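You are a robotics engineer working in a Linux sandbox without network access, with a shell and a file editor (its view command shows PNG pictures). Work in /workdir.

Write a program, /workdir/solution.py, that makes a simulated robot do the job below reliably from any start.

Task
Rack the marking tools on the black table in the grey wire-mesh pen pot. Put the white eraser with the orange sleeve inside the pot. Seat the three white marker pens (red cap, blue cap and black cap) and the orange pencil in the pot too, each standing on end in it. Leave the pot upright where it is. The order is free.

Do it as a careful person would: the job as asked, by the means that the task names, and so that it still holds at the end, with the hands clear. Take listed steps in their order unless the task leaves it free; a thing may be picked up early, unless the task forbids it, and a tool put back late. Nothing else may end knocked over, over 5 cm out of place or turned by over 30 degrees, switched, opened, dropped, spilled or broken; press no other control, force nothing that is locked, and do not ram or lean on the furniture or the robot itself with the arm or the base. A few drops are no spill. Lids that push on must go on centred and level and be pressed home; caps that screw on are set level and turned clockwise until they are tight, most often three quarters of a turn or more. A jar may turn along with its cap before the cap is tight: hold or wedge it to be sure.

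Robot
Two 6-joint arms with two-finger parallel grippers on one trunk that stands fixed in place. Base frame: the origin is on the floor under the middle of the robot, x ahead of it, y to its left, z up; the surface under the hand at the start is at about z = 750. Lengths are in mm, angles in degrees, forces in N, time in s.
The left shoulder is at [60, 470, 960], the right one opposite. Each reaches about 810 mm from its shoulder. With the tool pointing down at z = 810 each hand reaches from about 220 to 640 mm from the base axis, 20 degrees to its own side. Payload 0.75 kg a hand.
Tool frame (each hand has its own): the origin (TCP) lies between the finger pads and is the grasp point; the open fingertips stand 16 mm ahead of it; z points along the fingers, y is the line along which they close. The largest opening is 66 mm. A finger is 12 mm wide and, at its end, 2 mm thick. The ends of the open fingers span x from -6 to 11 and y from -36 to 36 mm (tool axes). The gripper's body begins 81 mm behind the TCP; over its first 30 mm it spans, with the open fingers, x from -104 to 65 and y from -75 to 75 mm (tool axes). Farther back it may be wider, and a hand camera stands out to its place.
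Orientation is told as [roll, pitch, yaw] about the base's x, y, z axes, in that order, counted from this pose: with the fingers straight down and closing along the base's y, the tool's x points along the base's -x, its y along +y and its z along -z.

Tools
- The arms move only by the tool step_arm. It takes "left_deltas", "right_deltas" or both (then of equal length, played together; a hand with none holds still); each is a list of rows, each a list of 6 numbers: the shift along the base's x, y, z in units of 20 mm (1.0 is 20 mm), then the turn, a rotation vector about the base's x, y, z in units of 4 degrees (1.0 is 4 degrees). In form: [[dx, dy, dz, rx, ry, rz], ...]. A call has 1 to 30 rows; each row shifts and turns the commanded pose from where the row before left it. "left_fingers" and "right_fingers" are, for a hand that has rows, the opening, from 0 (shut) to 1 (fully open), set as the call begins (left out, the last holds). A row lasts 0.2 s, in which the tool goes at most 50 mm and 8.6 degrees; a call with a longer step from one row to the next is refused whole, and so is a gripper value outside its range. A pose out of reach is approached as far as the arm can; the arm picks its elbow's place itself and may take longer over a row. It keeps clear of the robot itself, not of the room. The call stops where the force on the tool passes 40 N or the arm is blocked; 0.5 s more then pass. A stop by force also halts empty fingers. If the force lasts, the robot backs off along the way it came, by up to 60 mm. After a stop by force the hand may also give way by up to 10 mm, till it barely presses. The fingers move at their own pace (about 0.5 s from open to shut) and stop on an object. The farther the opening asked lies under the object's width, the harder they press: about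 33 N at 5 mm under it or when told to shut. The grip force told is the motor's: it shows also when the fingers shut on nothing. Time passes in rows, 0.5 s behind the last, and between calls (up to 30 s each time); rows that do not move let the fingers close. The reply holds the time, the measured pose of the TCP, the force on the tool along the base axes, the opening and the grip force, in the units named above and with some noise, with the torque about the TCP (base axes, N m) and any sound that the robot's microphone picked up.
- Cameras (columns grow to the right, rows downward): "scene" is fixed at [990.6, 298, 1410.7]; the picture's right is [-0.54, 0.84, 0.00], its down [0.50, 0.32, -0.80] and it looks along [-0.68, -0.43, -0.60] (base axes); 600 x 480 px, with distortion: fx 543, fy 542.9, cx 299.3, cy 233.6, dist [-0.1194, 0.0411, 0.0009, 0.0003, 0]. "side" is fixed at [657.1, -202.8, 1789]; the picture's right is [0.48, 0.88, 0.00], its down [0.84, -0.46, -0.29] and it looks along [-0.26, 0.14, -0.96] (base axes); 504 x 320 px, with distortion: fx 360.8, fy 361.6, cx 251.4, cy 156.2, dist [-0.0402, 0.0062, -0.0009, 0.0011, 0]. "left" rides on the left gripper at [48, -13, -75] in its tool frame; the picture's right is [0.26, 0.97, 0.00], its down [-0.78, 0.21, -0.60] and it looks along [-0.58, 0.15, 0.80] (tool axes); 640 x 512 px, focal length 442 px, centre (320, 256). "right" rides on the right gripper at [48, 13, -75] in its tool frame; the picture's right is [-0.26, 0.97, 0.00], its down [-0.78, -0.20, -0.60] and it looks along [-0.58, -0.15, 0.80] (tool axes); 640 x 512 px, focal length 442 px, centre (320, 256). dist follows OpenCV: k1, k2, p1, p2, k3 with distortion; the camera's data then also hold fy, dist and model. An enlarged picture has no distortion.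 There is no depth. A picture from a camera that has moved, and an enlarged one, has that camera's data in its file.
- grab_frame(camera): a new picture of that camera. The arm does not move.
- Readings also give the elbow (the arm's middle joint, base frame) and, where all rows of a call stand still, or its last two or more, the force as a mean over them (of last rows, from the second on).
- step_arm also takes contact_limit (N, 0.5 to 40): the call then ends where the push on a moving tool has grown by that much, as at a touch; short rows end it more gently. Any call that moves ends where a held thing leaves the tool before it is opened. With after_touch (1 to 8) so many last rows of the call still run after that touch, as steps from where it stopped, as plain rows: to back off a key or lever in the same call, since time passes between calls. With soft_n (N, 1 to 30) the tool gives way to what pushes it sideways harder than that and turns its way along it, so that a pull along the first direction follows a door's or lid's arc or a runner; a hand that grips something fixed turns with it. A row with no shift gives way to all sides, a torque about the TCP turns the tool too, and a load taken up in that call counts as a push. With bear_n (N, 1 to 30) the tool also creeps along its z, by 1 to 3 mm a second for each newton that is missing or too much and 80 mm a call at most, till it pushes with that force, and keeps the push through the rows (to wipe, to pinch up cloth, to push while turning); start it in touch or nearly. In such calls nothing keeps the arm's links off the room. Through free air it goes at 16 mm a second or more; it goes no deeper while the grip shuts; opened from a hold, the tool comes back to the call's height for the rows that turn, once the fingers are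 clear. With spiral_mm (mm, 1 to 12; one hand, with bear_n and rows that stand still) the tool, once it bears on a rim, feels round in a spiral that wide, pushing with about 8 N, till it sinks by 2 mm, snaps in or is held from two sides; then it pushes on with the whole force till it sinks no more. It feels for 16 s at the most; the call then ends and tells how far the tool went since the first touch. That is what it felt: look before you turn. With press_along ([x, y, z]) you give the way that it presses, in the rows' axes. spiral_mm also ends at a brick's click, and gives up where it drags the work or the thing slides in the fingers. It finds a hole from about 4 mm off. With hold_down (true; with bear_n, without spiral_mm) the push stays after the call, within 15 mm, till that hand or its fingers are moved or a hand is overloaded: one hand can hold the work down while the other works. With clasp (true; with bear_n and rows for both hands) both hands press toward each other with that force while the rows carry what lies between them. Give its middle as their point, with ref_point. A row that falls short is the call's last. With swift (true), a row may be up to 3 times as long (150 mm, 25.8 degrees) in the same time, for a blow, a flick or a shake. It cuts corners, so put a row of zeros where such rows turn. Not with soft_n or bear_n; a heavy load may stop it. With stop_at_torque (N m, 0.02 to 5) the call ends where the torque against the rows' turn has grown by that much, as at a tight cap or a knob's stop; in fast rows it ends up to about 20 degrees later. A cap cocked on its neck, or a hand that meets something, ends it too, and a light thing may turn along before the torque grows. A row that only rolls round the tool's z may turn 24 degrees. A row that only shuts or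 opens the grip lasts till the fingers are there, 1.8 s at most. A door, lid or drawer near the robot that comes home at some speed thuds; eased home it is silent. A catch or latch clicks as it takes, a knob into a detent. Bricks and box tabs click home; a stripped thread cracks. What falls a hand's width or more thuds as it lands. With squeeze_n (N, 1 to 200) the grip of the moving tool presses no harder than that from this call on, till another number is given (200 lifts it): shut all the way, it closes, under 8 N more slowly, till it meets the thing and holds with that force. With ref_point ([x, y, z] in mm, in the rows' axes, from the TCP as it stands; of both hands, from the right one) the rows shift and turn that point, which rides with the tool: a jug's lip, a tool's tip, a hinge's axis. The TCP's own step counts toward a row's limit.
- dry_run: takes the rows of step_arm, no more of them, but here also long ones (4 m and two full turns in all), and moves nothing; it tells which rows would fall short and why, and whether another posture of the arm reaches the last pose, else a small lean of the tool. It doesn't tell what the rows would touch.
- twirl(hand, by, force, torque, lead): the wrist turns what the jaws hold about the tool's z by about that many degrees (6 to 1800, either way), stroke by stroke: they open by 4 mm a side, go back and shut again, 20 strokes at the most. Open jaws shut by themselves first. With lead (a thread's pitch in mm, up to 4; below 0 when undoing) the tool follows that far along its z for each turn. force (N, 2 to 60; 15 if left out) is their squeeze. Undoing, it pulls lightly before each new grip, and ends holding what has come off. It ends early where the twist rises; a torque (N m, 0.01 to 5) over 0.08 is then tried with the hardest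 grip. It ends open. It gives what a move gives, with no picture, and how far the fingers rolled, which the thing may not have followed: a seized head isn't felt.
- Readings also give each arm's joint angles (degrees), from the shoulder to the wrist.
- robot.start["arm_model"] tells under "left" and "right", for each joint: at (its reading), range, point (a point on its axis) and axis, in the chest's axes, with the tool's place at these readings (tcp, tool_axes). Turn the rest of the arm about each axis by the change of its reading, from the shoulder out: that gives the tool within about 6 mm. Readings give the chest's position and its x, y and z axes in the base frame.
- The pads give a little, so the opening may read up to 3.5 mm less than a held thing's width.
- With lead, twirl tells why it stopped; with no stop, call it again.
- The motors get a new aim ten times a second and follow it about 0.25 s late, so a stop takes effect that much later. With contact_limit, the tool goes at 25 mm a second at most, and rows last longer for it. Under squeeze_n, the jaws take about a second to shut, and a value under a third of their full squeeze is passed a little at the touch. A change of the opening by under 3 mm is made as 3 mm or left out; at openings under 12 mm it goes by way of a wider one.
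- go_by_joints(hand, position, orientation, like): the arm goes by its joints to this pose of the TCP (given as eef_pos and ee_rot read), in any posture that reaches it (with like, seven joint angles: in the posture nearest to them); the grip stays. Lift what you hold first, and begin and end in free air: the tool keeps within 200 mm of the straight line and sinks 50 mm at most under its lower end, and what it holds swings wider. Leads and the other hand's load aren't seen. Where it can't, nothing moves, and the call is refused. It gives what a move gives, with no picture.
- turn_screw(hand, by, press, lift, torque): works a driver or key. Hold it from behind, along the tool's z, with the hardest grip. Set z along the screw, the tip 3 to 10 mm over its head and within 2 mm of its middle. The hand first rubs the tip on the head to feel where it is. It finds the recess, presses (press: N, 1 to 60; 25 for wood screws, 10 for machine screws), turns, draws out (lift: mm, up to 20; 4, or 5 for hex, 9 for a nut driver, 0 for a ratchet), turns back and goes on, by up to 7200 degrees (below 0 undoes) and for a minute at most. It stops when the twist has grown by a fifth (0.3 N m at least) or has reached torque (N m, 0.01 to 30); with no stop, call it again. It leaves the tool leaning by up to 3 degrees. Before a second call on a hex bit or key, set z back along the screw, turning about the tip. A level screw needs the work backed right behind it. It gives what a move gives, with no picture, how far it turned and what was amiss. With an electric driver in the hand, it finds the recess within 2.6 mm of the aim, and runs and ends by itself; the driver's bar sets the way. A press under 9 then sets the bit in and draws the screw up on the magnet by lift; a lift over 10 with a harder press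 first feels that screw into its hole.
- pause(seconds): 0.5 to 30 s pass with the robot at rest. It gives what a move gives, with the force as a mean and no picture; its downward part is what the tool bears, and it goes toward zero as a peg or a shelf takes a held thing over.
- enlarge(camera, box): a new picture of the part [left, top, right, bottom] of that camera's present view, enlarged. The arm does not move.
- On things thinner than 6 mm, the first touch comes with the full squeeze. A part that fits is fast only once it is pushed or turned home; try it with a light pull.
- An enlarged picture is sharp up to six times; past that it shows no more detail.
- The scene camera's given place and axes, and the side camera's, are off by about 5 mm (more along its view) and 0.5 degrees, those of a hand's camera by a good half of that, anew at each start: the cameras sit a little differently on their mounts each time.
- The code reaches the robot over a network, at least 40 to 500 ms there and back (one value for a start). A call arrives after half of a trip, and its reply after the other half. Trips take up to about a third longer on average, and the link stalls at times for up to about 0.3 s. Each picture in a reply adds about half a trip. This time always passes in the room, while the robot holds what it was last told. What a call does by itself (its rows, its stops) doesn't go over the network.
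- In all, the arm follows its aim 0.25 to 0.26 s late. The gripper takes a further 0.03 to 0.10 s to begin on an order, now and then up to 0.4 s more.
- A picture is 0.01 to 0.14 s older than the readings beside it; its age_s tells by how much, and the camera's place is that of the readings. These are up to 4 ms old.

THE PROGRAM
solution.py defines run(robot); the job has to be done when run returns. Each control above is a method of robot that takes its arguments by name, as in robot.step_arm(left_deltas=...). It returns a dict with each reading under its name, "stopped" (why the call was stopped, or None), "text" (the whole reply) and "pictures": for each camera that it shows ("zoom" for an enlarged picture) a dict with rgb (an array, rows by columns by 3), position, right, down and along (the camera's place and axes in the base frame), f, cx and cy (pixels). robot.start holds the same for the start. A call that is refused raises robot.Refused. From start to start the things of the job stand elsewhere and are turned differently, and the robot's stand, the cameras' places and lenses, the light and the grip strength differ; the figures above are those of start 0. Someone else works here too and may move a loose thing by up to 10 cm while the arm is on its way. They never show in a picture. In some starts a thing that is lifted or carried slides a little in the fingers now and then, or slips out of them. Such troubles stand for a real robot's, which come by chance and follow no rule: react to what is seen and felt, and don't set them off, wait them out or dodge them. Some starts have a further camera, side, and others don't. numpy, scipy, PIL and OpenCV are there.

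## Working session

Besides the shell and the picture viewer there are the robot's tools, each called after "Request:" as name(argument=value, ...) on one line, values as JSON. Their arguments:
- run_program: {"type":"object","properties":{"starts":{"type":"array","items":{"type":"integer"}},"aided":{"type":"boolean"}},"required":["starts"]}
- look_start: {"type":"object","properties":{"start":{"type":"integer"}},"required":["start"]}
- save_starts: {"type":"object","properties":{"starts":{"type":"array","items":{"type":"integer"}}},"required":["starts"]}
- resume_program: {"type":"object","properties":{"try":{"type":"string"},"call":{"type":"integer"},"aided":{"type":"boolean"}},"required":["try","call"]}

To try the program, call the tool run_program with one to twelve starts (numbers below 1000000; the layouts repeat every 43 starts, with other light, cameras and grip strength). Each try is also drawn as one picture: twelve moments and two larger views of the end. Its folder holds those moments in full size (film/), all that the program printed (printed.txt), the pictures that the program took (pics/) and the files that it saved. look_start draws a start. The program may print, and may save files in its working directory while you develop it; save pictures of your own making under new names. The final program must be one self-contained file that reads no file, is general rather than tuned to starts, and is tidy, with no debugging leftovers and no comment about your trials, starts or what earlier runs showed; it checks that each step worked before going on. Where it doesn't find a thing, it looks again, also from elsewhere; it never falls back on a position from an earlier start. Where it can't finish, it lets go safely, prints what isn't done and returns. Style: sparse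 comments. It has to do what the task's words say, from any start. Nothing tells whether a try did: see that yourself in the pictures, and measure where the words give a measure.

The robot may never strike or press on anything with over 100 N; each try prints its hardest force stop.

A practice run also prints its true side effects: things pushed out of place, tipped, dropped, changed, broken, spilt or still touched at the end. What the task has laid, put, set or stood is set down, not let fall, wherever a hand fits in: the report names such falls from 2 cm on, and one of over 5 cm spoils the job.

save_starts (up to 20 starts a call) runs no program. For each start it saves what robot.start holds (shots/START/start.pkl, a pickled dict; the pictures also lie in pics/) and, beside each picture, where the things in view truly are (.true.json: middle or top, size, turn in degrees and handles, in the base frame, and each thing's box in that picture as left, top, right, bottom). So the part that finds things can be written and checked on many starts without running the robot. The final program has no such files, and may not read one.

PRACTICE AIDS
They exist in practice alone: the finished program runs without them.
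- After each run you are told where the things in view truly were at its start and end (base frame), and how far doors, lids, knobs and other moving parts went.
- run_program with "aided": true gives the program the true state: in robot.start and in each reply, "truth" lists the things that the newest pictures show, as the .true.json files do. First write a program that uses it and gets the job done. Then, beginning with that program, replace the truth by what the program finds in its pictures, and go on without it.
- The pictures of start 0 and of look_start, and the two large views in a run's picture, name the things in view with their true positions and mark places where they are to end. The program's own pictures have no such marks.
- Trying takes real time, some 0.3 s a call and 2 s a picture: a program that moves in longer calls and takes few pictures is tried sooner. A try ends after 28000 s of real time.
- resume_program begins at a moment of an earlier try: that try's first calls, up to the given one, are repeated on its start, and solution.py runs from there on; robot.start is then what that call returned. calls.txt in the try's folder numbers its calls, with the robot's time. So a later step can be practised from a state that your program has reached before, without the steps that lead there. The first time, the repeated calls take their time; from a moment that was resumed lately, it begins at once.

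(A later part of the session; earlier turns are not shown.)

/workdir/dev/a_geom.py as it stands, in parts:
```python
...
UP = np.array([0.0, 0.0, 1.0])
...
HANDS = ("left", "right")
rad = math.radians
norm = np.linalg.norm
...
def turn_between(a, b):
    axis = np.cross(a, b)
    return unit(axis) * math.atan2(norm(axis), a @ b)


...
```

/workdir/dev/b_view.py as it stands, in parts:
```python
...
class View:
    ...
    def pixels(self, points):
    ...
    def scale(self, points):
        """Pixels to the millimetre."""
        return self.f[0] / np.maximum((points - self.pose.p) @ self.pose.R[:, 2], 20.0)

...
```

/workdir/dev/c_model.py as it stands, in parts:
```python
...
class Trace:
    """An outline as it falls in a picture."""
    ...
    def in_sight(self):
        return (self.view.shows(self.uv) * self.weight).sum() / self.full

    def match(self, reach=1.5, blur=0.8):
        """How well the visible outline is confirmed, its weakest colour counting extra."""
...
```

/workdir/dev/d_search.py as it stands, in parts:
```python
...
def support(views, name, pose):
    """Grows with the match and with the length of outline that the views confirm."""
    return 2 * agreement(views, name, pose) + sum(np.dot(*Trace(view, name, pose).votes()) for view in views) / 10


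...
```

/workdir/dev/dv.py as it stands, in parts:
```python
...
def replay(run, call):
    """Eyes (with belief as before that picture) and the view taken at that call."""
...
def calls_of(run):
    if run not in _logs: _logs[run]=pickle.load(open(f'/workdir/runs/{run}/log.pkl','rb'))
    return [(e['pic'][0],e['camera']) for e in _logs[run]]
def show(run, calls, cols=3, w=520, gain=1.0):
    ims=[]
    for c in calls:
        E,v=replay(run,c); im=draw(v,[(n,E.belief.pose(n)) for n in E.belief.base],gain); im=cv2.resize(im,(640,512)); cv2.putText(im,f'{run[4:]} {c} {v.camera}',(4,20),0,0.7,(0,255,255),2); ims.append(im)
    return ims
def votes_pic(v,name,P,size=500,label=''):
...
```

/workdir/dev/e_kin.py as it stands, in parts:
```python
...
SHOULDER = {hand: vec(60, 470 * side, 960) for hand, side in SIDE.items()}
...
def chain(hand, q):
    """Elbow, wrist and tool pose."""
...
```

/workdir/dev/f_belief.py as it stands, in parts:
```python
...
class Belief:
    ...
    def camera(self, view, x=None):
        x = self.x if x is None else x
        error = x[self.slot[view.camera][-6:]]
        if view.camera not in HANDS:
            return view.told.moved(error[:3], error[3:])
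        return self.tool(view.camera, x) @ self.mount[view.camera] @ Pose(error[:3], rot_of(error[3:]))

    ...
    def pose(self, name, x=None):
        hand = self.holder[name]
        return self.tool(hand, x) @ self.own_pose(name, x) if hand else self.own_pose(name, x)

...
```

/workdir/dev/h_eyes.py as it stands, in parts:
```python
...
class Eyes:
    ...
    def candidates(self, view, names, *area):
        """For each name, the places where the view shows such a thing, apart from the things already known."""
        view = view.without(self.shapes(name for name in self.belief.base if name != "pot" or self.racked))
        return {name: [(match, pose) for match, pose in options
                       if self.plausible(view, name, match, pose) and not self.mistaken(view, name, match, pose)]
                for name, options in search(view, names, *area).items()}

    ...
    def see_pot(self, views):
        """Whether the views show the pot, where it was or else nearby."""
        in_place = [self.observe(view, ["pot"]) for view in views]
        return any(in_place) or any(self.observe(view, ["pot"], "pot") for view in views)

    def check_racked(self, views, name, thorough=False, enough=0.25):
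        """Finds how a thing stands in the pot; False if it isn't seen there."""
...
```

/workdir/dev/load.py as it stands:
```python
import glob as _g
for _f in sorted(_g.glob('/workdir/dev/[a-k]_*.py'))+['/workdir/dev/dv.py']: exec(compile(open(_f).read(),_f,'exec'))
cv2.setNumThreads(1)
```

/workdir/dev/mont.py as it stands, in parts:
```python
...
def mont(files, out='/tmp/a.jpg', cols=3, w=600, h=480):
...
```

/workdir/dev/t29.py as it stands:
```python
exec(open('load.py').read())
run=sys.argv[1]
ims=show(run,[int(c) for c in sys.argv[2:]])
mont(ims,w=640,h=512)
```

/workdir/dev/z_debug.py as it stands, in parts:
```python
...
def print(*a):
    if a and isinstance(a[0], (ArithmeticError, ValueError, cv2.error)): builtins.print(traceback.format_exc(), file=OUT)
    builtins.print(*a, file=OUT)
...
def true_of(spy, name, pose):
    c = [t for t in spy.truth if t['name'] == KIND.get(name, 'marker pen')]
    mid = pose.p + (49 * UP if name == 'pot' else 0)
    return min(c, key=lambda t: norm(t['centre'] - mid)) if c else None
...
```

```bash
cd /workdir/runs; grep -n "=====\|lower\|discover\|^lay\|strays\|no way" 027_start986307/dbg.txt | cut -c1-150 | sed -n 1,75p
```

```text
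3:lay pencil [296.1 -51.4 753.6]
4:lay blue marker [390.2  88.4 759. ]
5:lay red marker [557.1 166.9 759. ]
6:lay pot [444.  -50.9 750. ]
7:lay eraser [ 361.7 -193.1  756. ]
8:lay black marker [ 451.3 -259.   759. ]
9:[3] discover pot[-15.    4.6  -0. ]; era[-13.    8.5  -0. ]; pen[-11.8   7.7   0.6]; red[-17.4   2.2   0. ]; blu[-13.5   3.8   0. ]; bla[-14.3   5.9
11:===== eraser
45:lower stand cost 1.4 foot [ 360. -180.  750.] top [ 360. -180.  812.] az -61
51:lay eraser [ 359.3 -181.1  778.5]
54:===== eraser
75:lower pot cost 1.2 foot [5.3 5.3 0.3] top [ 5.3  5.3 62.3] az 44
94:===== red marker
133:lower pot cost 0.1 foot [22.5 -7.5  0.5] top [ 22.5  -7.5 135.5] az -30
154:===== blue marker
177:lower pot cost 0.0 foot [-7.5 22.5  0.5] top [ -7.5  22.5 135.5] az -90
201:===== black marker
236:lower pot cost 0.0 foot [-15.  -15.    0.6] top [-15.  -15.  135.6] az -15
262:===== pencil
289:lower pot cost 0.0 foot [-15.    5.    0.7] top [-32.8   5.  127.5] az -27
337:strays ['black marker']
338:===== black marker
340:lay black marker [ 799.9 -381.1  759. ]
341:[267] discover bla[ 327.1 -313.2  -62. ] az-96 el0 (T yaw-27 tilt90 z754)
346:lay black marker [ 892.5 -477.4  759.6]
351:there is no way to take the black marker now
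353:===== black marker
363:there is no way to take the black marker now
365:===== black marker
369:there is no way to take the black marker now
373:lay black marker [ 809.3 -380.9  759. ]
374:[289] discover bla[ 336.6 -313.   -62. ] az-95 el0 (T yaw-27 tilt90 z754)
376:===== black marker
391:lay black marker [ 890.8 -468.2  758.9]
396:there is no way to take the black marker now
398:===== black marker
402:there is no way to take the black marker now
404:===== black marker
408:there is no way to take the black marker now
412:lay black marker [ 802.9 -381.5  759. ]
413:[321] discover bla[ 329.7 -313.5  -62. ] az-95 el0 (T yaw-27 tilt90 z754)
415:===== black marker
430:lay black marker [ 887.5 -479.8  766. ]
438:there is no way to take the black marker now
440:===== black marker
447:there is no way to take the black marker now
449:===== black marker
456:there is no way to take the black marker now
460:lay black marker [ 805.4 -380.9  759. ]
461:[359] discover bla[ 332.8 -312.9  -62. ] az-96 el0 (T yaw-27 tilt90 z754)
463:===== black marker
478:lay black marker [ 888.2 -469.4  759.5]
483:there is no way to take the black marker now
485:===== black marker
489:there is no way to take the black marker now
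491:===== black marker
498:there is no way to take the black marker now
502:lay black marker [ 800.3 -382.7  759. ]
503:[393] discover bla[ 327.3 -314.8  -62. ] az-96 el0 (T yaw-27 tilt90 z754)
505:===== black marker
520:lay black marker [ 894.  -475.2  759.8]
528:there is no way to take the black marker now
531:strays []
```

```bash
cd /workdir/runs; grep -B22 -A22 "something is in the way" 027_start525937/dbg.txt | cut -c1-200
```

```text
[182] pursue n=1 score 0.37 era[ 6.2 -4.2 -1. ] az46 el88 (T yaw152 tilt90 z754) moved [-0.5 -0.   0.1] 1deg le:0.00/0.0 sc:0.37/0.4
[182] pursue n=1414 score 0.49 era[ 1.   9.9 -0.3] az-45 el88 (T yaw152 tilt90 z754) moved [-5.7 14.2  0.7] 178deg le:0.00/0.0 sc:0.49/0.4
[182] pursue n=1 score 0.65 red[ 6.  -3.6  1.2] az-149 el90 (T yaw-122 tilt90 z754) moved [0.1 0.5 0.3] 0deg le:0.01/0.0 sc:0.68/1.0
[186] travel left [ -9.  28.  68. -52. 101. -67.] err 0.3
[187] pursue n=274 score 0.59 blu[ 7.8 -2.9 -2.3] az-164 el89 (T yaw-171 tilt90 z906) moved [ 0.  -0.  -1.5] 1deg le:0.32/0.6 sc:0.87/1.0
[187] t=403 left: bla[ 7.8 -3.   0.1] m0.89; pot[ 7.  -2.9 -0.7] m0.32
[188] t=403 scene: blu[ 7.7 -2.8 -1.9] az143 el89 (T yaw-171 tilt90 z906) m0.89; pen[ 7.4 -2.7  0.7] m0.74; pot[ 7.1 -2.9 -0.7] m0.57
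[187] pursue n=1 score 0.26 era[ 0.6 11.1 -0.6] az-92 el89 (T yaw152 tilt90 z754) moved [-0.4  1.2 -0.3] 1deg le:0.11/0.9 sc:0.49/0.4
[187] pursue n=1411 score 0.33 era[ 8.3 -9.5 -0.8] az76 el87 (T yaw152 tilt90 z754) moved [  7.3 -19.4  -0.5] 176deg le:0.45/0.3 sc:0.21/0.4
[187] pursue n=1 score 0.62 red[ 6.  -3.7  1.1] az-139 el90 (T yaw-122 tilt90 z754) moved [ 0.  -0.1 -0. ] 0deg le:0.00/0.0 sc:0.63/1.0
lower pot cost 0.0 foot [20.   7.5  0.7] top [ 20.    7.5 135.7] az -120
[190] go [ 476.  241. 1026.] miss 1.1 off [ 0.7 -0.8  0. ] w 18.9 F [23.1, -3.0, 1.4]
[191] go [476. 241. 994.] miss 0.6 off [-0.   0.2 -0.9] w 18.9 F [5.7, 0.1, 4.4]
[192] t=410 left: bla[ 7.8 -3.   0.1] m0.90; pen[ 7.4 -2.8  0.7] m0.69; pot[ 7.2 -3.  -0.7] m0.13
[193] pursue n=302 score 0.59 blu[ 7.4 -3.8 -1.5] az-74 el89 (T yaw-67 tilt90 z864) moved [ 0.4 -0.4  0.6] 1deg le:0.31/0.6 sc:0.88/0.9
[193] t=410 left: bla[ 7.8 -3.   0.1] m0.90; pen[ 7.4 -2.8  0.7] m0.73; pot[ 7.5 -3.2 -0.7] m0.21
[194] t=410 scene: blu[ 7.2 -3.2 -1.7] az132 el90 (T yaw-67 tilt90 z864) m0.87; pen[ 7.4 -2.8  0.7] m0.76; pot[ 7.3 -3.2 -0.7] m0.55
[193] pursue n=1 score 0.22 era[ 0.9 10.2 -0.3] az-78 el88 (T yaw152 tilt90 z754) moved [-0.1  0.3  0. ] 1deg le:0.04/0.6 sc:0.50/0.4
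[193] pursue n=1406 score 0.38 era[ 6.3 -4.  -0.5] az89 el89 (T yaw152 tilt90 z754) moved [  5.4 -13.9  -0.2] 178deg le:0.02/0.0 sc:0.40/0.4
[193] pursue n=1 score 0.64 red[ 6.  -3.8  1.2] az-143 el90 (T yaw-122 tilt90 z754) moved [ 0.  -0.1  0. ] 0deg le:0.00/0.0 sc:0.64/1.0
[195] go [476. 241. 965.] miss 0.5 off [ 0.1 -0.4 -0.3] w 18.9 F [5.1, 0.7, 5.3]
[196] go [475. 241. 928.] miss 12.4 off [ 3.4 -2.6 14.9] w 19.0 F [10.6, 0.2, 18.7]
something is in the way of the blue marker
!!!!! RECOVER 196
[198] go [ 476.  241. 1034.] miss 2.3 off [-0.5  0.  -3.8] w 18.9 F [-3.0, -0.5, -8.5]
===== blue marker
[200] pursue n=302 score 0.59 blu[ 7.1 -3.9 -1.3] az-112 el87 (T yaw-106 tilt87 z902) moved [1.7 1.5 0.1] 3deg le:0.31/0.6 sc:0.88/0.9
[200] t=422 left: bla[ 7.8 -2.9  0.1] m0.92; blu[ 6.9 -4.  -1.6] az-108 el87 (T yaw-106 tilt87 z902) m0.31; pot[ 6.7 -3.3 -0.7] m0.40
[201] t=422 scene: blu[ 7.1 -3.9 -1.3] az-110 el87 (T yaw-106 tilt87 z902) m0.88; pen[ 7.4 -2.8  0.7] m0.71; pot[ 7.1 -3.2 -0.7] m0.58
[200] pursue n=1 score 0.20 era[ 1.3 11.  -0.2] az-68 el88 (T yaw101 tilt90 z754) moved [-0.7  0.1  0.1] 1deg le:-0.00/0.5 sc:0.49/0.4
[200] pursue n=1411 score 0.46 era[ 6.9 -3.9 -0.8] az69 el89 (T yaw101 tilt90 z754) moved [  5.  -14.8  -0.4] 178deg le:0.00/0.0 sc:0.46/0.4
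[200] pursue n=1 score 0.63 red[ 6.  -2.9  1.2] az-137 el90 (T yaw-122 tilt90 z754) moved [ 0. -0.  0.] 0deg le:0.00/0.0 sc:0.63/1.0
[204] travel left [-50.  -1. 112.  53.  49. 100.] err 0.5
[205] pursue n=281 score 0.64 blu[ 7.7 -3.2  1.3] az177 el90 (T yaw-147 tilt90 z903) moved [-0.5  0.3  1.1] 0deg le:0.44/0.6 sc:0.84/0.9
[205] t=440 left: blu[ 7.8 -3.1  0.1] az-123 el90 (T yaw-147 tilt90 z903) m0.46; pen[ 7.4 -2.8  0.7] m0.59
[206] t=440 scene: blu[ 7.5 -3.1  1. ] az-169 el89 (T yaw-147 tilt90 z903) m0.85; pen[ 7.4 -2.8  0.7] m0.75; pot[ 7.1 -3.1 -0.8] m0.54
[205] pursue n=1 score 0.31 era[ 6.7 -3.9 -0.7] az44 el88 (T yaw101 tilt90 z754) moved [-0.2 -0.1  0. ] 1deg le:0.00/0.0 sc:0.31/0.5
[205] pursue n=1411 score 0.47 era[-1.8 15.7  0.6] az-36 el88 (T yaw101 tilt90 z754) moved [-8.7 19.6  1.3] 178deg le:0.00/0.0 sc:0.47/0.4
[205] pursue n=1 score 0.65 red[ 6.  -2.9  1.4] az-155 el90 (T yaw-122 tilt90 z754) moved [ 0.  -0.   0.2] 0deg le:0.00/0.0 sc:0.67/1.0
[209] travel left [ -7.  28.  71. -54. 102. -65.] err 0.3
[210] pursue n=281 score 0.61 blu[ 7.5 -4.  -1.3] az-149 el90 (T yaw-113 tilt89 z902) moved [ 0.1 -0.2 -1.1] 1deg le:0.34/0.6 sc:0.89/1.0
[210] t=457 left: bla[ 7.7 -2.9  0.1] m0.87; blu[ 7.2 -3.9 -2. ] az-99 el89 (T yaw-113 tilt89 z902) m0.31; pot[ 6.9 -3.2 -0.8] m0.37
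[211] t=457 scene: blu[ 7.3 -3.9 -1.5] az-124 el90 (T yaw-113 tilt89 z902) m0.89; pen[ 7.4 -2.9  0.7] m0.73; pot[ 7.  -3.1 -0.8] m0.58
[210] pursue n=1 score 0.19 era[-1.9 16.   0.7] az-57 el87 (T yaw101 tilt90 z754) moved [-0.1  0.3  0.1] 1deg le:-0.00/0.6 sc:0.49/0.4
[210] pursue n=1419 score 0.35 era[ 7.9 -8.6  0. ] az54 el89 (T yaw101 tilt90 z754) moved [  9.7 -24.3  -0.6] 178deg le:0.00/0.0 sc:0.35/0.4
```

```bash
cd /workdir/dev; sed -n 335,352p ../runs/027_start986307/dbg.txt | cut -c1-200; python3 - <<'EOF'
exec(open('load.py').read())
cs=[c for c,_ in calls_of('027_start986307') if 264<=c<=290]; print(cs)
ims=show('027_start986307',[cs[0]]+cs[2:7])
mont(ims,w=640,h=512)
EOF
cp /tmp/a.jpg /tmp/b.jpg; python3 t29.py 027_start525937 182 183 187 188 193 194 >/dev/null
```

```text
   TRUE orange pencil [-26.   5.  18.] yaw -1.0 tilt 98 [753.0, 881.0]
[265] travel right [ -8. -25. 128.   0.  77.  -0.] err 0.1
strays ['black marker']
===== black marker
[267] t=568 scene: pot[-2.2  4.3 -0.9] m0.44
lay black marker [ 799.9 -381.1  759. ]
[267] discover bla[ 327.1 -313.2  -62. ] az-96 el0 (T yaw-27 tilt90 z754)
plan none
[268] travel right [ 7. 50. 52. -3. 54.  0.] err 0.5
[269] t=595 right: 
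[270] travel right [-16.  46.  63.  40.  59. -81.] err 0.2
lay black marker [ 892.5 -477.4  759.6]
[271] t=599 right: bla[ 418.4 -409.4  -62. ] az162 el0 (T yaw-27 tilt90 z754) m0.56
plan none
[272] travel right [ 0. 59. 46. -3. 36.  0.] err 0.5
[273] t=605 right: bla[ 415.4 -409.2  -62. ] az164 el0 (T yaw-27 tilt90 z754) m0.41
there is no way to take the black marker now
!!!!! RECOVER 273
[264, 266, 267, 269, 271, 273, 277, 279, 281, 285, 289]
```

View /tmp/b.jpg

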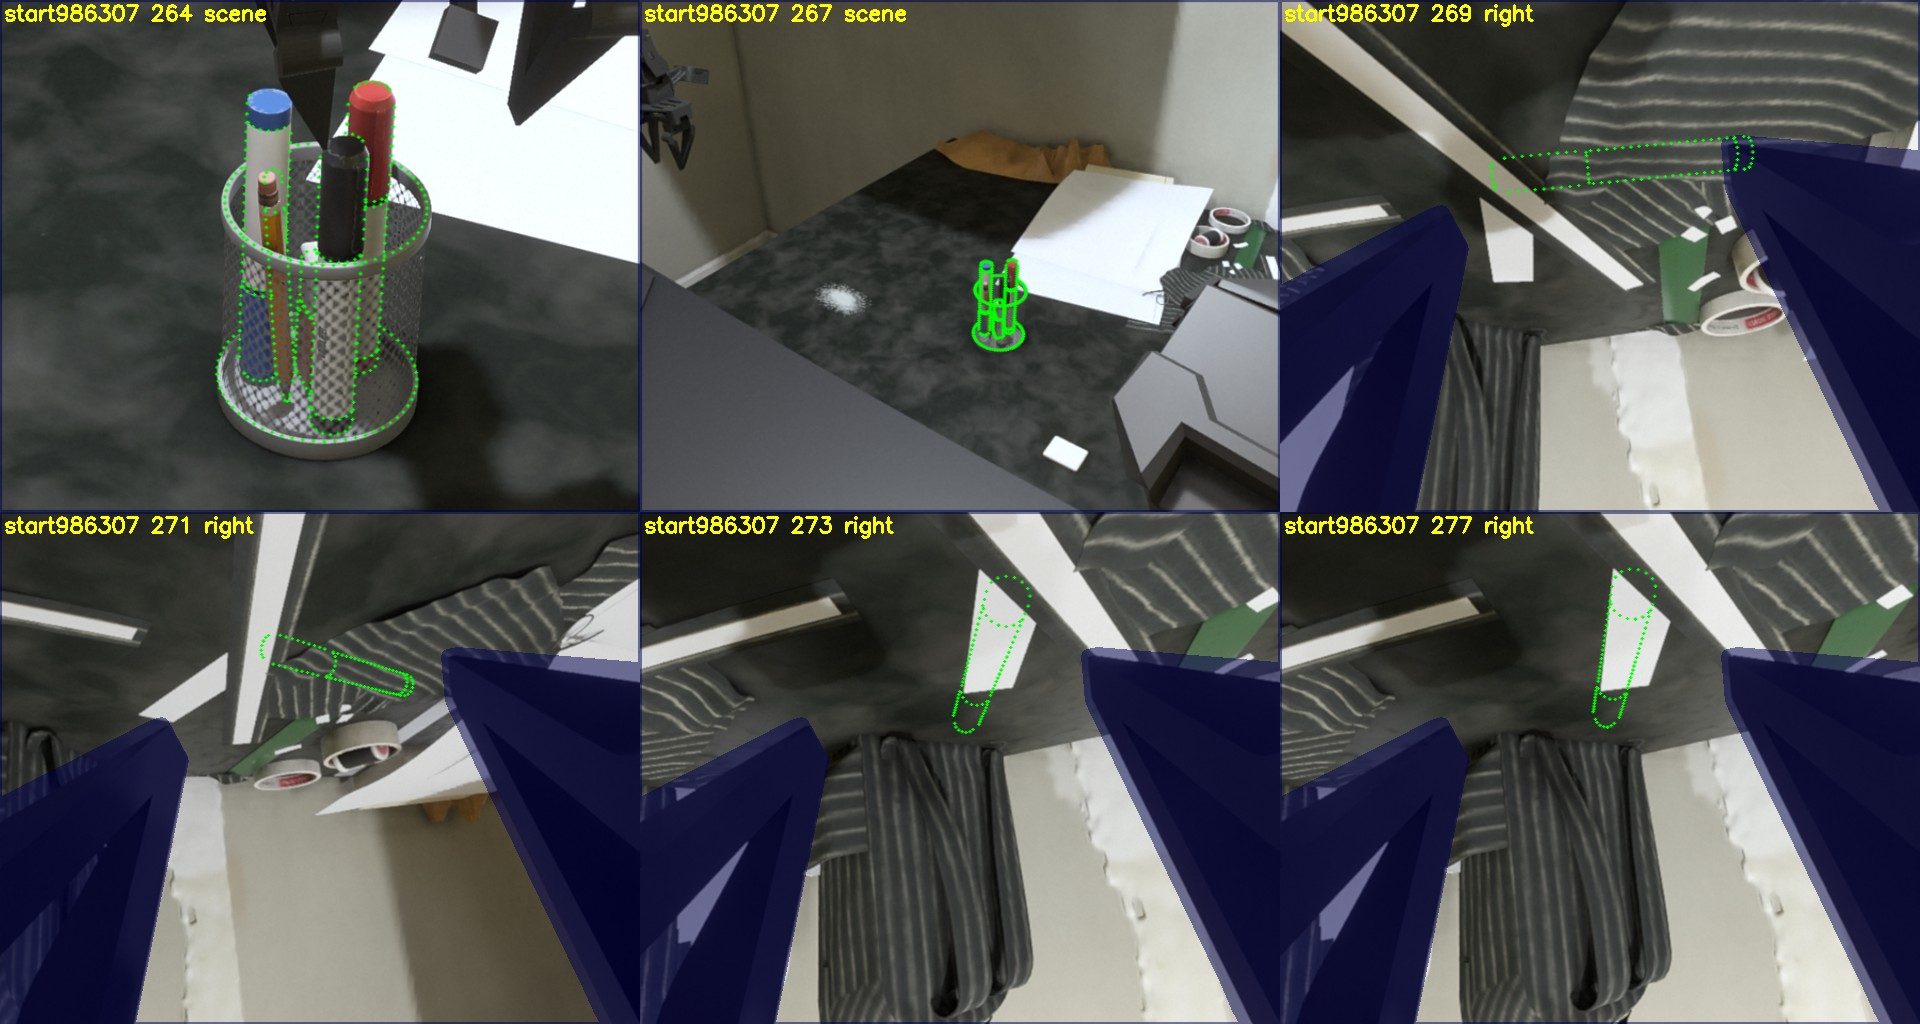

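View /tmp/a.jpg

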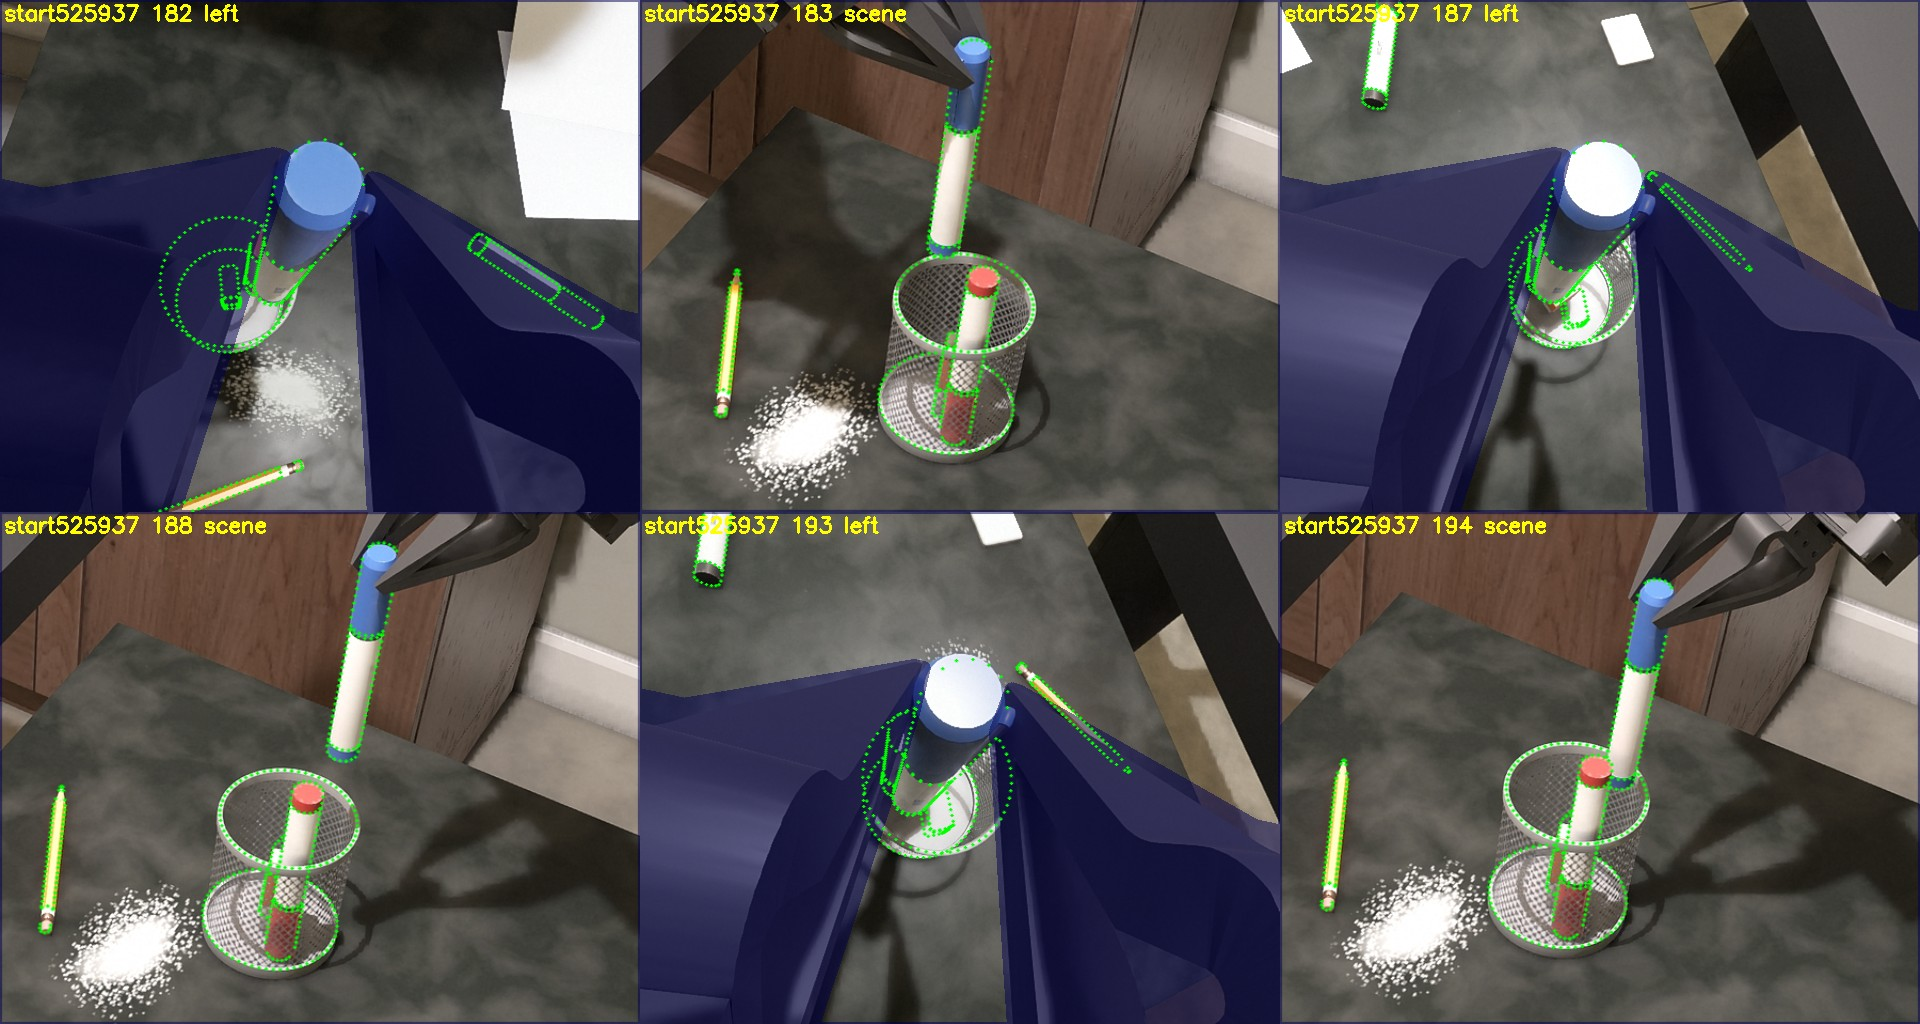

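```bash
cd /workdir/dev; cat > t57.py <<'EOF'
exec(open('load.py').read())
import re
FULL={'era':'eraser','pen':'pencil','red':'red marker','blu':'blue marker','bla':'black marker'}
cases=[]
for f in sorted(glob.glob('/workdir/runs/02[3567]_start*/dbg.txt')):
    run=f.split('/')[-2]
    if run=='023_start228257': continue
    L=open(f).read().split('\n'); cur=None; done=set()
    for i,l in enumerate(L):
        if l.startswith('====='): cur=l[6:9]
        a=re.match(r'\[(\d+)\] pursue n=1 score ([-\d.]+) (\w+)\[',l); b=i+1<len(L) and re.match(r'\[(\d+)\] pursue n=(\d+) score ([-\d.]+) (\w+)\[.* moved \[([^\]]*)\] (\d+)deg',L[i+1])
        if a and b and int(b[2])>500 and a[3]==b[4]!=cur and float(b[3])>.25 and np.linalg.norm(np.array(b[5].split(),float))>6: cases.append((run,int(a[1]),a[3]))
print(len(cases),file=sys.stderr)
P0=pursue; got=[]
def pursue(*a,**k):
    r=P0(*a,**k); got.append(r); return r
for run,c,n in cases[int(sys.argv[1])::2]:
    cs=dict(calls_of(run)); E,v=replay(run,c); vs=[v]; name=FULL[n]
    if name not in E.racked: continue
    for k in (1,2):
        if cs.get(c+k) in ('scene','side'): vs.append(replay(run,c+k)[1])
        else: break
    E.see_pot(vs); got.clear(); prior=E.belief.pose(name); E.check_racked(vs,name,True)
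    (s0,p0),(s1,p1)=got
    tr=[t for w in vs for t in w.truth]
    tp=[t for t in tr if t['name']=='pen pot']; T=[t for t in tr if t['name']=={'eraser':'eraser','pencil':'orange pencil'}.get(name,'marker pen')]
    if not tp or not T: continue
    off=E.belief.pose('pot').p+49*UP-tp[0]['centre']; T=min(T,key=lambda t:norm(prior.p-off-t['centre']))
    e=lambda P: norm(P.p-off-T['centre'])
    leap=norm(p1.p-p0.p)/25+norm(turn_between(p1.R[:,0],p0.R[:,0]))/rad(12)
    print('%s %-10s %3d %s e %2.0f/%2.0f -> %2.0f  s %.2f -> %.2f gain %.2f need %.2f'%('R' if e(p1)<e(p0)-2 else 'W' if e(p1)>e(p0)+2 else '=',run[:4]+run[9:],c,n,e(prior),e(p0),e(p1),s0,s1,support(vs,name,p1)-support(vs,name,p0),min(leap,1.6)),flush=True)
EOF
timeout 560 python3 t57.py 0 > /tmp/p1.txt & timeout 560 python3 t57.py 1 > /tmp/p2.txt; wait; cat /tmp/p1.txt /tmp/p2.txt | sort | grep -v "^=" ; cat /tmp/p1.txt /tmp/p2.txt | grep -c "^="
```

```text
R 023_910596 328 bla e 17/19 ->  1  s 0.13 -> 0.43 gain 3.13 need 1.43
R 025_139664 274 era e  6/ 7 ->  1  s 0.23 -> 0.32 gain 3.39 need 1.60
R 027_121651 139 era e 22/23 -> 10  s 0.14 -> 0.27 gain 2.88 need 1.60
R 027_121651 294 era e  9/10 ->  8  s 0.05 -> 0.22 gain 0.56 need 0.59
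R 027_525937 187 era e 14/15 ->  7  s 0.25 -> 0.33 gain 0.51 need 1.60
R 027_525937 193 era e 14/15 ->  8  s 0.22 -> 0.31 gain -0.34 need 1.60
R 027_525937 200 era e 15/15 ->  6  s 0.20 -> 0.32 gain -0.09 need 1.60
R 027_525937 210 era e 21/21 ->  6  s 0.19 -> 0.35 gain 0.13 need 1.60
R 027_525937 218 era e 21/23 ->  0  s 0.20 -> 0.46 gain 0.46 need 1.60
R 027_525937 226 era e 22/22 ->  7  s 0.17 -> 0.31 gain 2.00 need 1.60
W 023_14751  287 era e  0/ 1 -> 16  s 0.16 -> 0.33 gain 0.80 need 0.72
W 023_14751  295 era e  0/ 1 -> 16  s 0.17 -> 0.34 gain 0.86 need 0.72
W 023_14751  301 era e  0/ 1 -> 16  s 0.14 -> 0.35 gain 1.02 need 0.71
W 023_14751  329 era e  1/ 1 -> 16  s 0.13 -> 0.30 gain 0.83 need 0.72
W 023_14751  335 era e  1/ 0 -> 16  s 0.11 -> 0.35 gain 1.15 need 0.73
W 023_14751  340 era e  1/ 0 -> 16  s 0.14 -> 0.35 gain 1.12 need 0.70
W 023_259550 244 era e  1/ 1 -> 14  s -0.00 -> 0.30 gain 1.77 need 0.63
W 023_259550 286 era e  1/ 1 -> 14  s 0.00 -> 0.26 gain 1.28 need 0.65
W 023_262442 304 era e  1/ 2 ->  7  s 0.06 -> 0.33 gain 0.88 need 0.70
W 023_767701 277 era e  1/ 1 -> 10  s 0.00 -> 0.28 gain 1.22 need 0.50
W 023_814651 241 era e  2/ 1 ->  9  s 0.25 -> 0.39 gain 0.47 need 0.49
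W 023_910596 318 bla e  3/ 3 -> 17  s 0.34 -> 0.54 gain 0.85 need 1.60
W 025_146508 261 red e  4/ 4 -> 33  s 0.00 -> 0.12 gain 0.75 need 1.60
W 025_146508 278 era e  1/ 2 -> 13  s 0.38 -> 0.48 gain -1.20 need 1.60
W 025_146508 306 red e  5/ 5 -> 43  s 0.32 -> 0.39 gain -0.01 need 1.60
W 025_175571 245 red e  3/ 3 -> 49  s 0.00 -> 0.27 gain 2.19 need 1.60
W 025_175571 277 era e  2/ 2 -> 20  s 0.07 -> 0.29 gain 1.11 need 1.60
W 025_175571 284 era e  2/ 2 -> 17  s 0.03 -> 0.29 gain 1.36 need 1.60
W 025_175571 295 era e  2/ 2 -> 11  s 0.06 -> 0.21 gain 0.64 need 1.60
W 026_191493 340 era e  7/ 6 -> 15  s 0.13 -> 0.32 gain 0.53 need 1.60
W 026_209550 252 bla e  2/ 2 -> 14  s 0.31 -> 0.47 gain 1.58 need 1.59
W 026_23618  275 era e  4/ 4 -> 11  s 0.23 -> 0.36 gain -0.09 need 0.58
W 027_121651 119 era e  1/ 2 -> 22  s 0.26 -> 0.44 gain 0.73 need 1.60
W 027_266005 307 bla e  1/ 1 -> 13  s 0.20 -> 0.27 gain -0.10 need 0.55
W 027_266005 324 era e  3/ 2 -> 10  s 0.19 -> 0.30 gain -0.01 need 1.60
W 027_3544   240 bla e  2/ 2 ->  6  s 0.30 -> 0.36 gain -0.02 need 1.26
W 027_525937 182 era e  1/ 2 -> 14  s 0.37 -> 0.49 gain 0.44 need 1.60
W 027_525937 205 era e  1/ 1 -> 21  s 0.31 -> 0.47 gain 0.42 need 1.60
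W 027_986307 221 era e  2/ 1 ->  8  s 0.18 -> 0.33 gain 0.39 need 0.66
W 027_986307 243 red e  1/ 1 -> 15  s 0.27 -> 0.34 gain 0.24 need 1.60
646
46
```

```bash
cd /workdir/dev; python3 - <<'EOF'
exec(open('load.py').read())
run='027_start986307'
E,v=replay(run,266); E0,v0=replay(run,3)
o=E.candidates(v,['black marker'])['black marker']; print([(round(m,2),p.p) for m,p in o])
m,p=o[0]
v0.pose=E.belief.camera(v0)
print(Trace(v0,'black marker',p).match(),Trace(v0,'black marker',p).in_sight(),Trace(v,'black marker',p).match(),Trace(v,'black marker',p).in_sight())
mont([votes_pic(v0,'black marker',p),votes_pic(v,'black marker',p)],w=500,h=500)
EOF
cat b_view.py
```

```text
[(np.float64(0.62), array([ 807.3, -381.6,  759. ]))]
-0.024029984909275492 0.5186335403726707 0.8193493867395343 0.5652173913043478


# ---------------------------------------------------------------- pictures

WHITE, GREY, RED, BLUE, ORANGE, DARK = range(6)
BRIGHT = 95


def layers_of(rgb):
    r, g, b = cv2.split(rgb)
    grey = (r + g + b) / 3
    return np.stack([np.minimum(np.minimum(r, g), b), grey, r - np.maximum(g, b), b - r,
                     np.minimum(r, 1.3 * g) - b, -np.maximum(np.maximum(r, g), b)])


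def sample(image, uv):
    flat = uv.reshape(-1, uv.shape[-2], 2).astype(np.float32) if uv.ndim > 2 else uv[None].astype(np.float32)
    out = cv2.remap(image, flat, None, cv2.INTER_LINEAR, borderMode=cv2.BORDER_REPLICATE)
    return out.reshape(uv.shape[:-1] + image.shape[2:])


def behind(eye, points, balls):
    centres, rays = balls[:, :3] - eye, points - eye
    along = unit(rays) @ centres.T
    inside = balls[:, 3] ** 2 - (centres ** 2).sum(1) + along ** 2
    return ((inside > 0) & (along > 0) & (along < norm(rays, axis=1)[:, None] - 2)).any(1)


class View:
    def __init__(self, picture, camera):
        self.camera = camera
        self.rgb = np.asarray(picture["rgb"])[..., :3].astype(np.float32)
        axes = np.c_[picture["right"], picture["down"], picture["along"]]
        self.told = self.pose = Pose(picture["position"], Rotation.from_matrix(axes).as_matrix())
        self.f = vec(picture["f"], picture.get("fy", picture["f"]))
        self.c = vec(picture["cx"], picture["cy"])
        self.dist = picture.get("dist")
        self.size = vec(self.rgb.shape[1], self.rgb.shape[0])
        self.clear = np.ones(self.rgb.shape[:2], np.float32)
        self.clear[[0, 1, -2, -1]] = 0
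        self.clear[:, [0, 1, -2, -1]] = 0
        self.blockers = {}
        self.cache = {}

    def pixels(self, points):
        d = (np.asarray(points) - self.pose.p) @ self.pose.R
        xy = np.clip(d[..., :2] / np.maximum(d[..., 2:], 1.0), -4, 4)
        if self.dist is not None:
            k1, k2, p1, p2, k3 = self.dist
            x, y = xy[..., 0], xy[..., 1]
            r = np.minimum(x * x + y * y, 1.2)
            g = 1 + r * (k1 + r * (k2 + r * k3))
            xy = np.stack([x * g + 2 * p1 * x * y + p2 * (r + 2 * x * x),
                           y * g + p1 * (r + 2 * y * y) + 2 * p2 * x * y], -1)
        return xy * self.f + self.c

    def scale(self, points):
        """Pixels to the millimetre."""
        return self.f[0] / np.maximum((points - self.pose.p) @ self.pose.R[:, 2], 20.0)

    def shows(self, uv):
        return sample(self.clear, uv) > 0.9

    def blocked(self, points, name):
        """Which points lie behind the balls that stand for other things."""
        balls = [b for owner, b in self.blockers.items() if owner != name]
        return behind(self.pose.p, points, np.vstack(balls)) if balls else np.zeros(len(points), bool)

    def layers(self, blur):
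        if blur not in self.cache:
            self.cache[blur] = layers_of(cv2.GaussianBlur(self.rgb, (0, 0), blur))
        return self.cache[blur]

    def hide(self, points, margin=3):
        uv = np.clip(self.pixels(points), -3000, 3000)
        hull = cv2.convexHull(uv.round().astype(np.int32))
        cv2.fillConvexPoly(self.clear, hull, 0)
        cv2.polylines(self.clear, [hull], True, 0, 2 * margin + 1)

    def without(self, things):
        """The same view with these things, each a set of balls, blanked out."""
        view = copy.copy(self)
        view.clear = self.clear.copy()
        for balls in things:
            view.hide(np.vstack([balls[:, :3] + (balls[:, 3:] + 3) * way for way in np.r_[np.eye(3), -np.eye(3)]]), 2)
        return view
```

View /tmp/a.jpg

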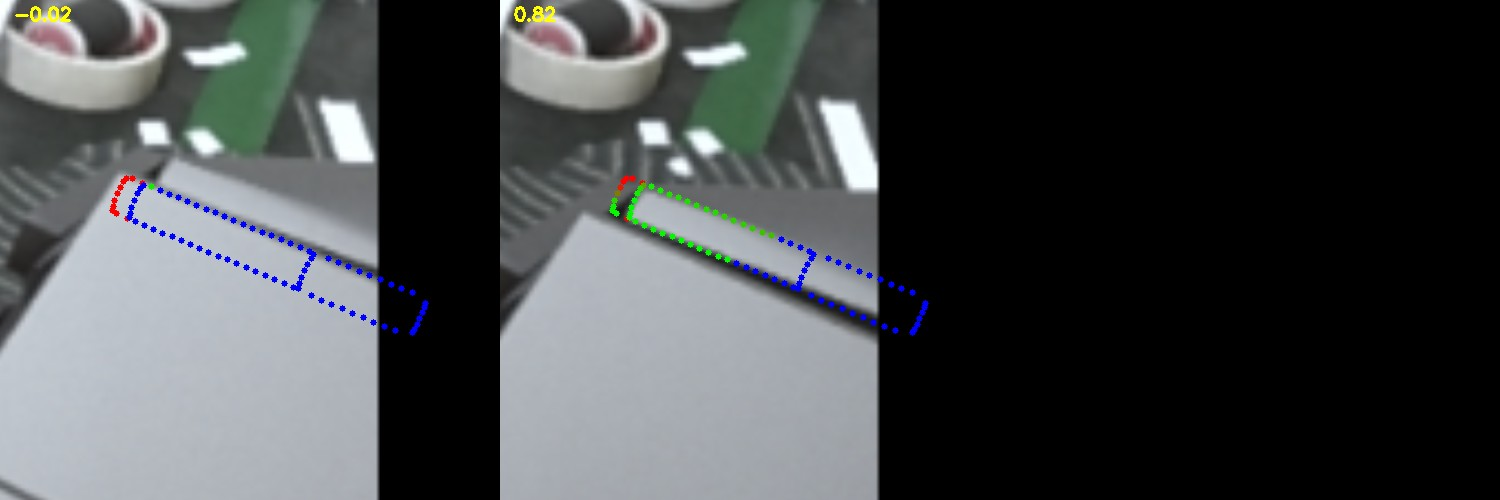

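```bash
cd /workdir/dev; cat > t58.py <<'EOF'
exec(open('load.py').read())
ims=[]
runs=sys.argv[1:]
for run in runs:
    run,c=(run.split(':')+['3'])[:2]
    E,v=replay(run,int(c))
    im=v.rgb[...,::-1].astype(np.uint8).copy()
    for h in HANDS:
        for b in v.blockers.get(h,[]):
            if (b[:3]-v.pose.p)@v.pose.R[:,2]>30:
                u=v.pixels(b[:3]); cv2.circle(im,tuple(int(x) for x in u),int(b[3]*v.scale(b[:3])),(0,255,0),1)
        e,w,t=chain(h,E.belief.q[h])
        for p in (SHOULDER[h],e,w):
            if (p-v.pose.p)@v.pose.R[:,2]>30: cv2.circle(im,tuple(int(x) for x in v.pixels(p)),4,(0,0,255),-1)
    cv2.putText(im,f'{run} {v.told.p.round()}',(4,20),0,0.5,(0,255,255),1)
    ims.append(im)
mont(ims,w=640,h=512)
EOF
python3 t58.py 027_start986307 027_start838933 027_start266005 027_start342737 027_start863512 027_start500370 027_start153537 027_start694235 027_start3544
```

```text
(no output)
```

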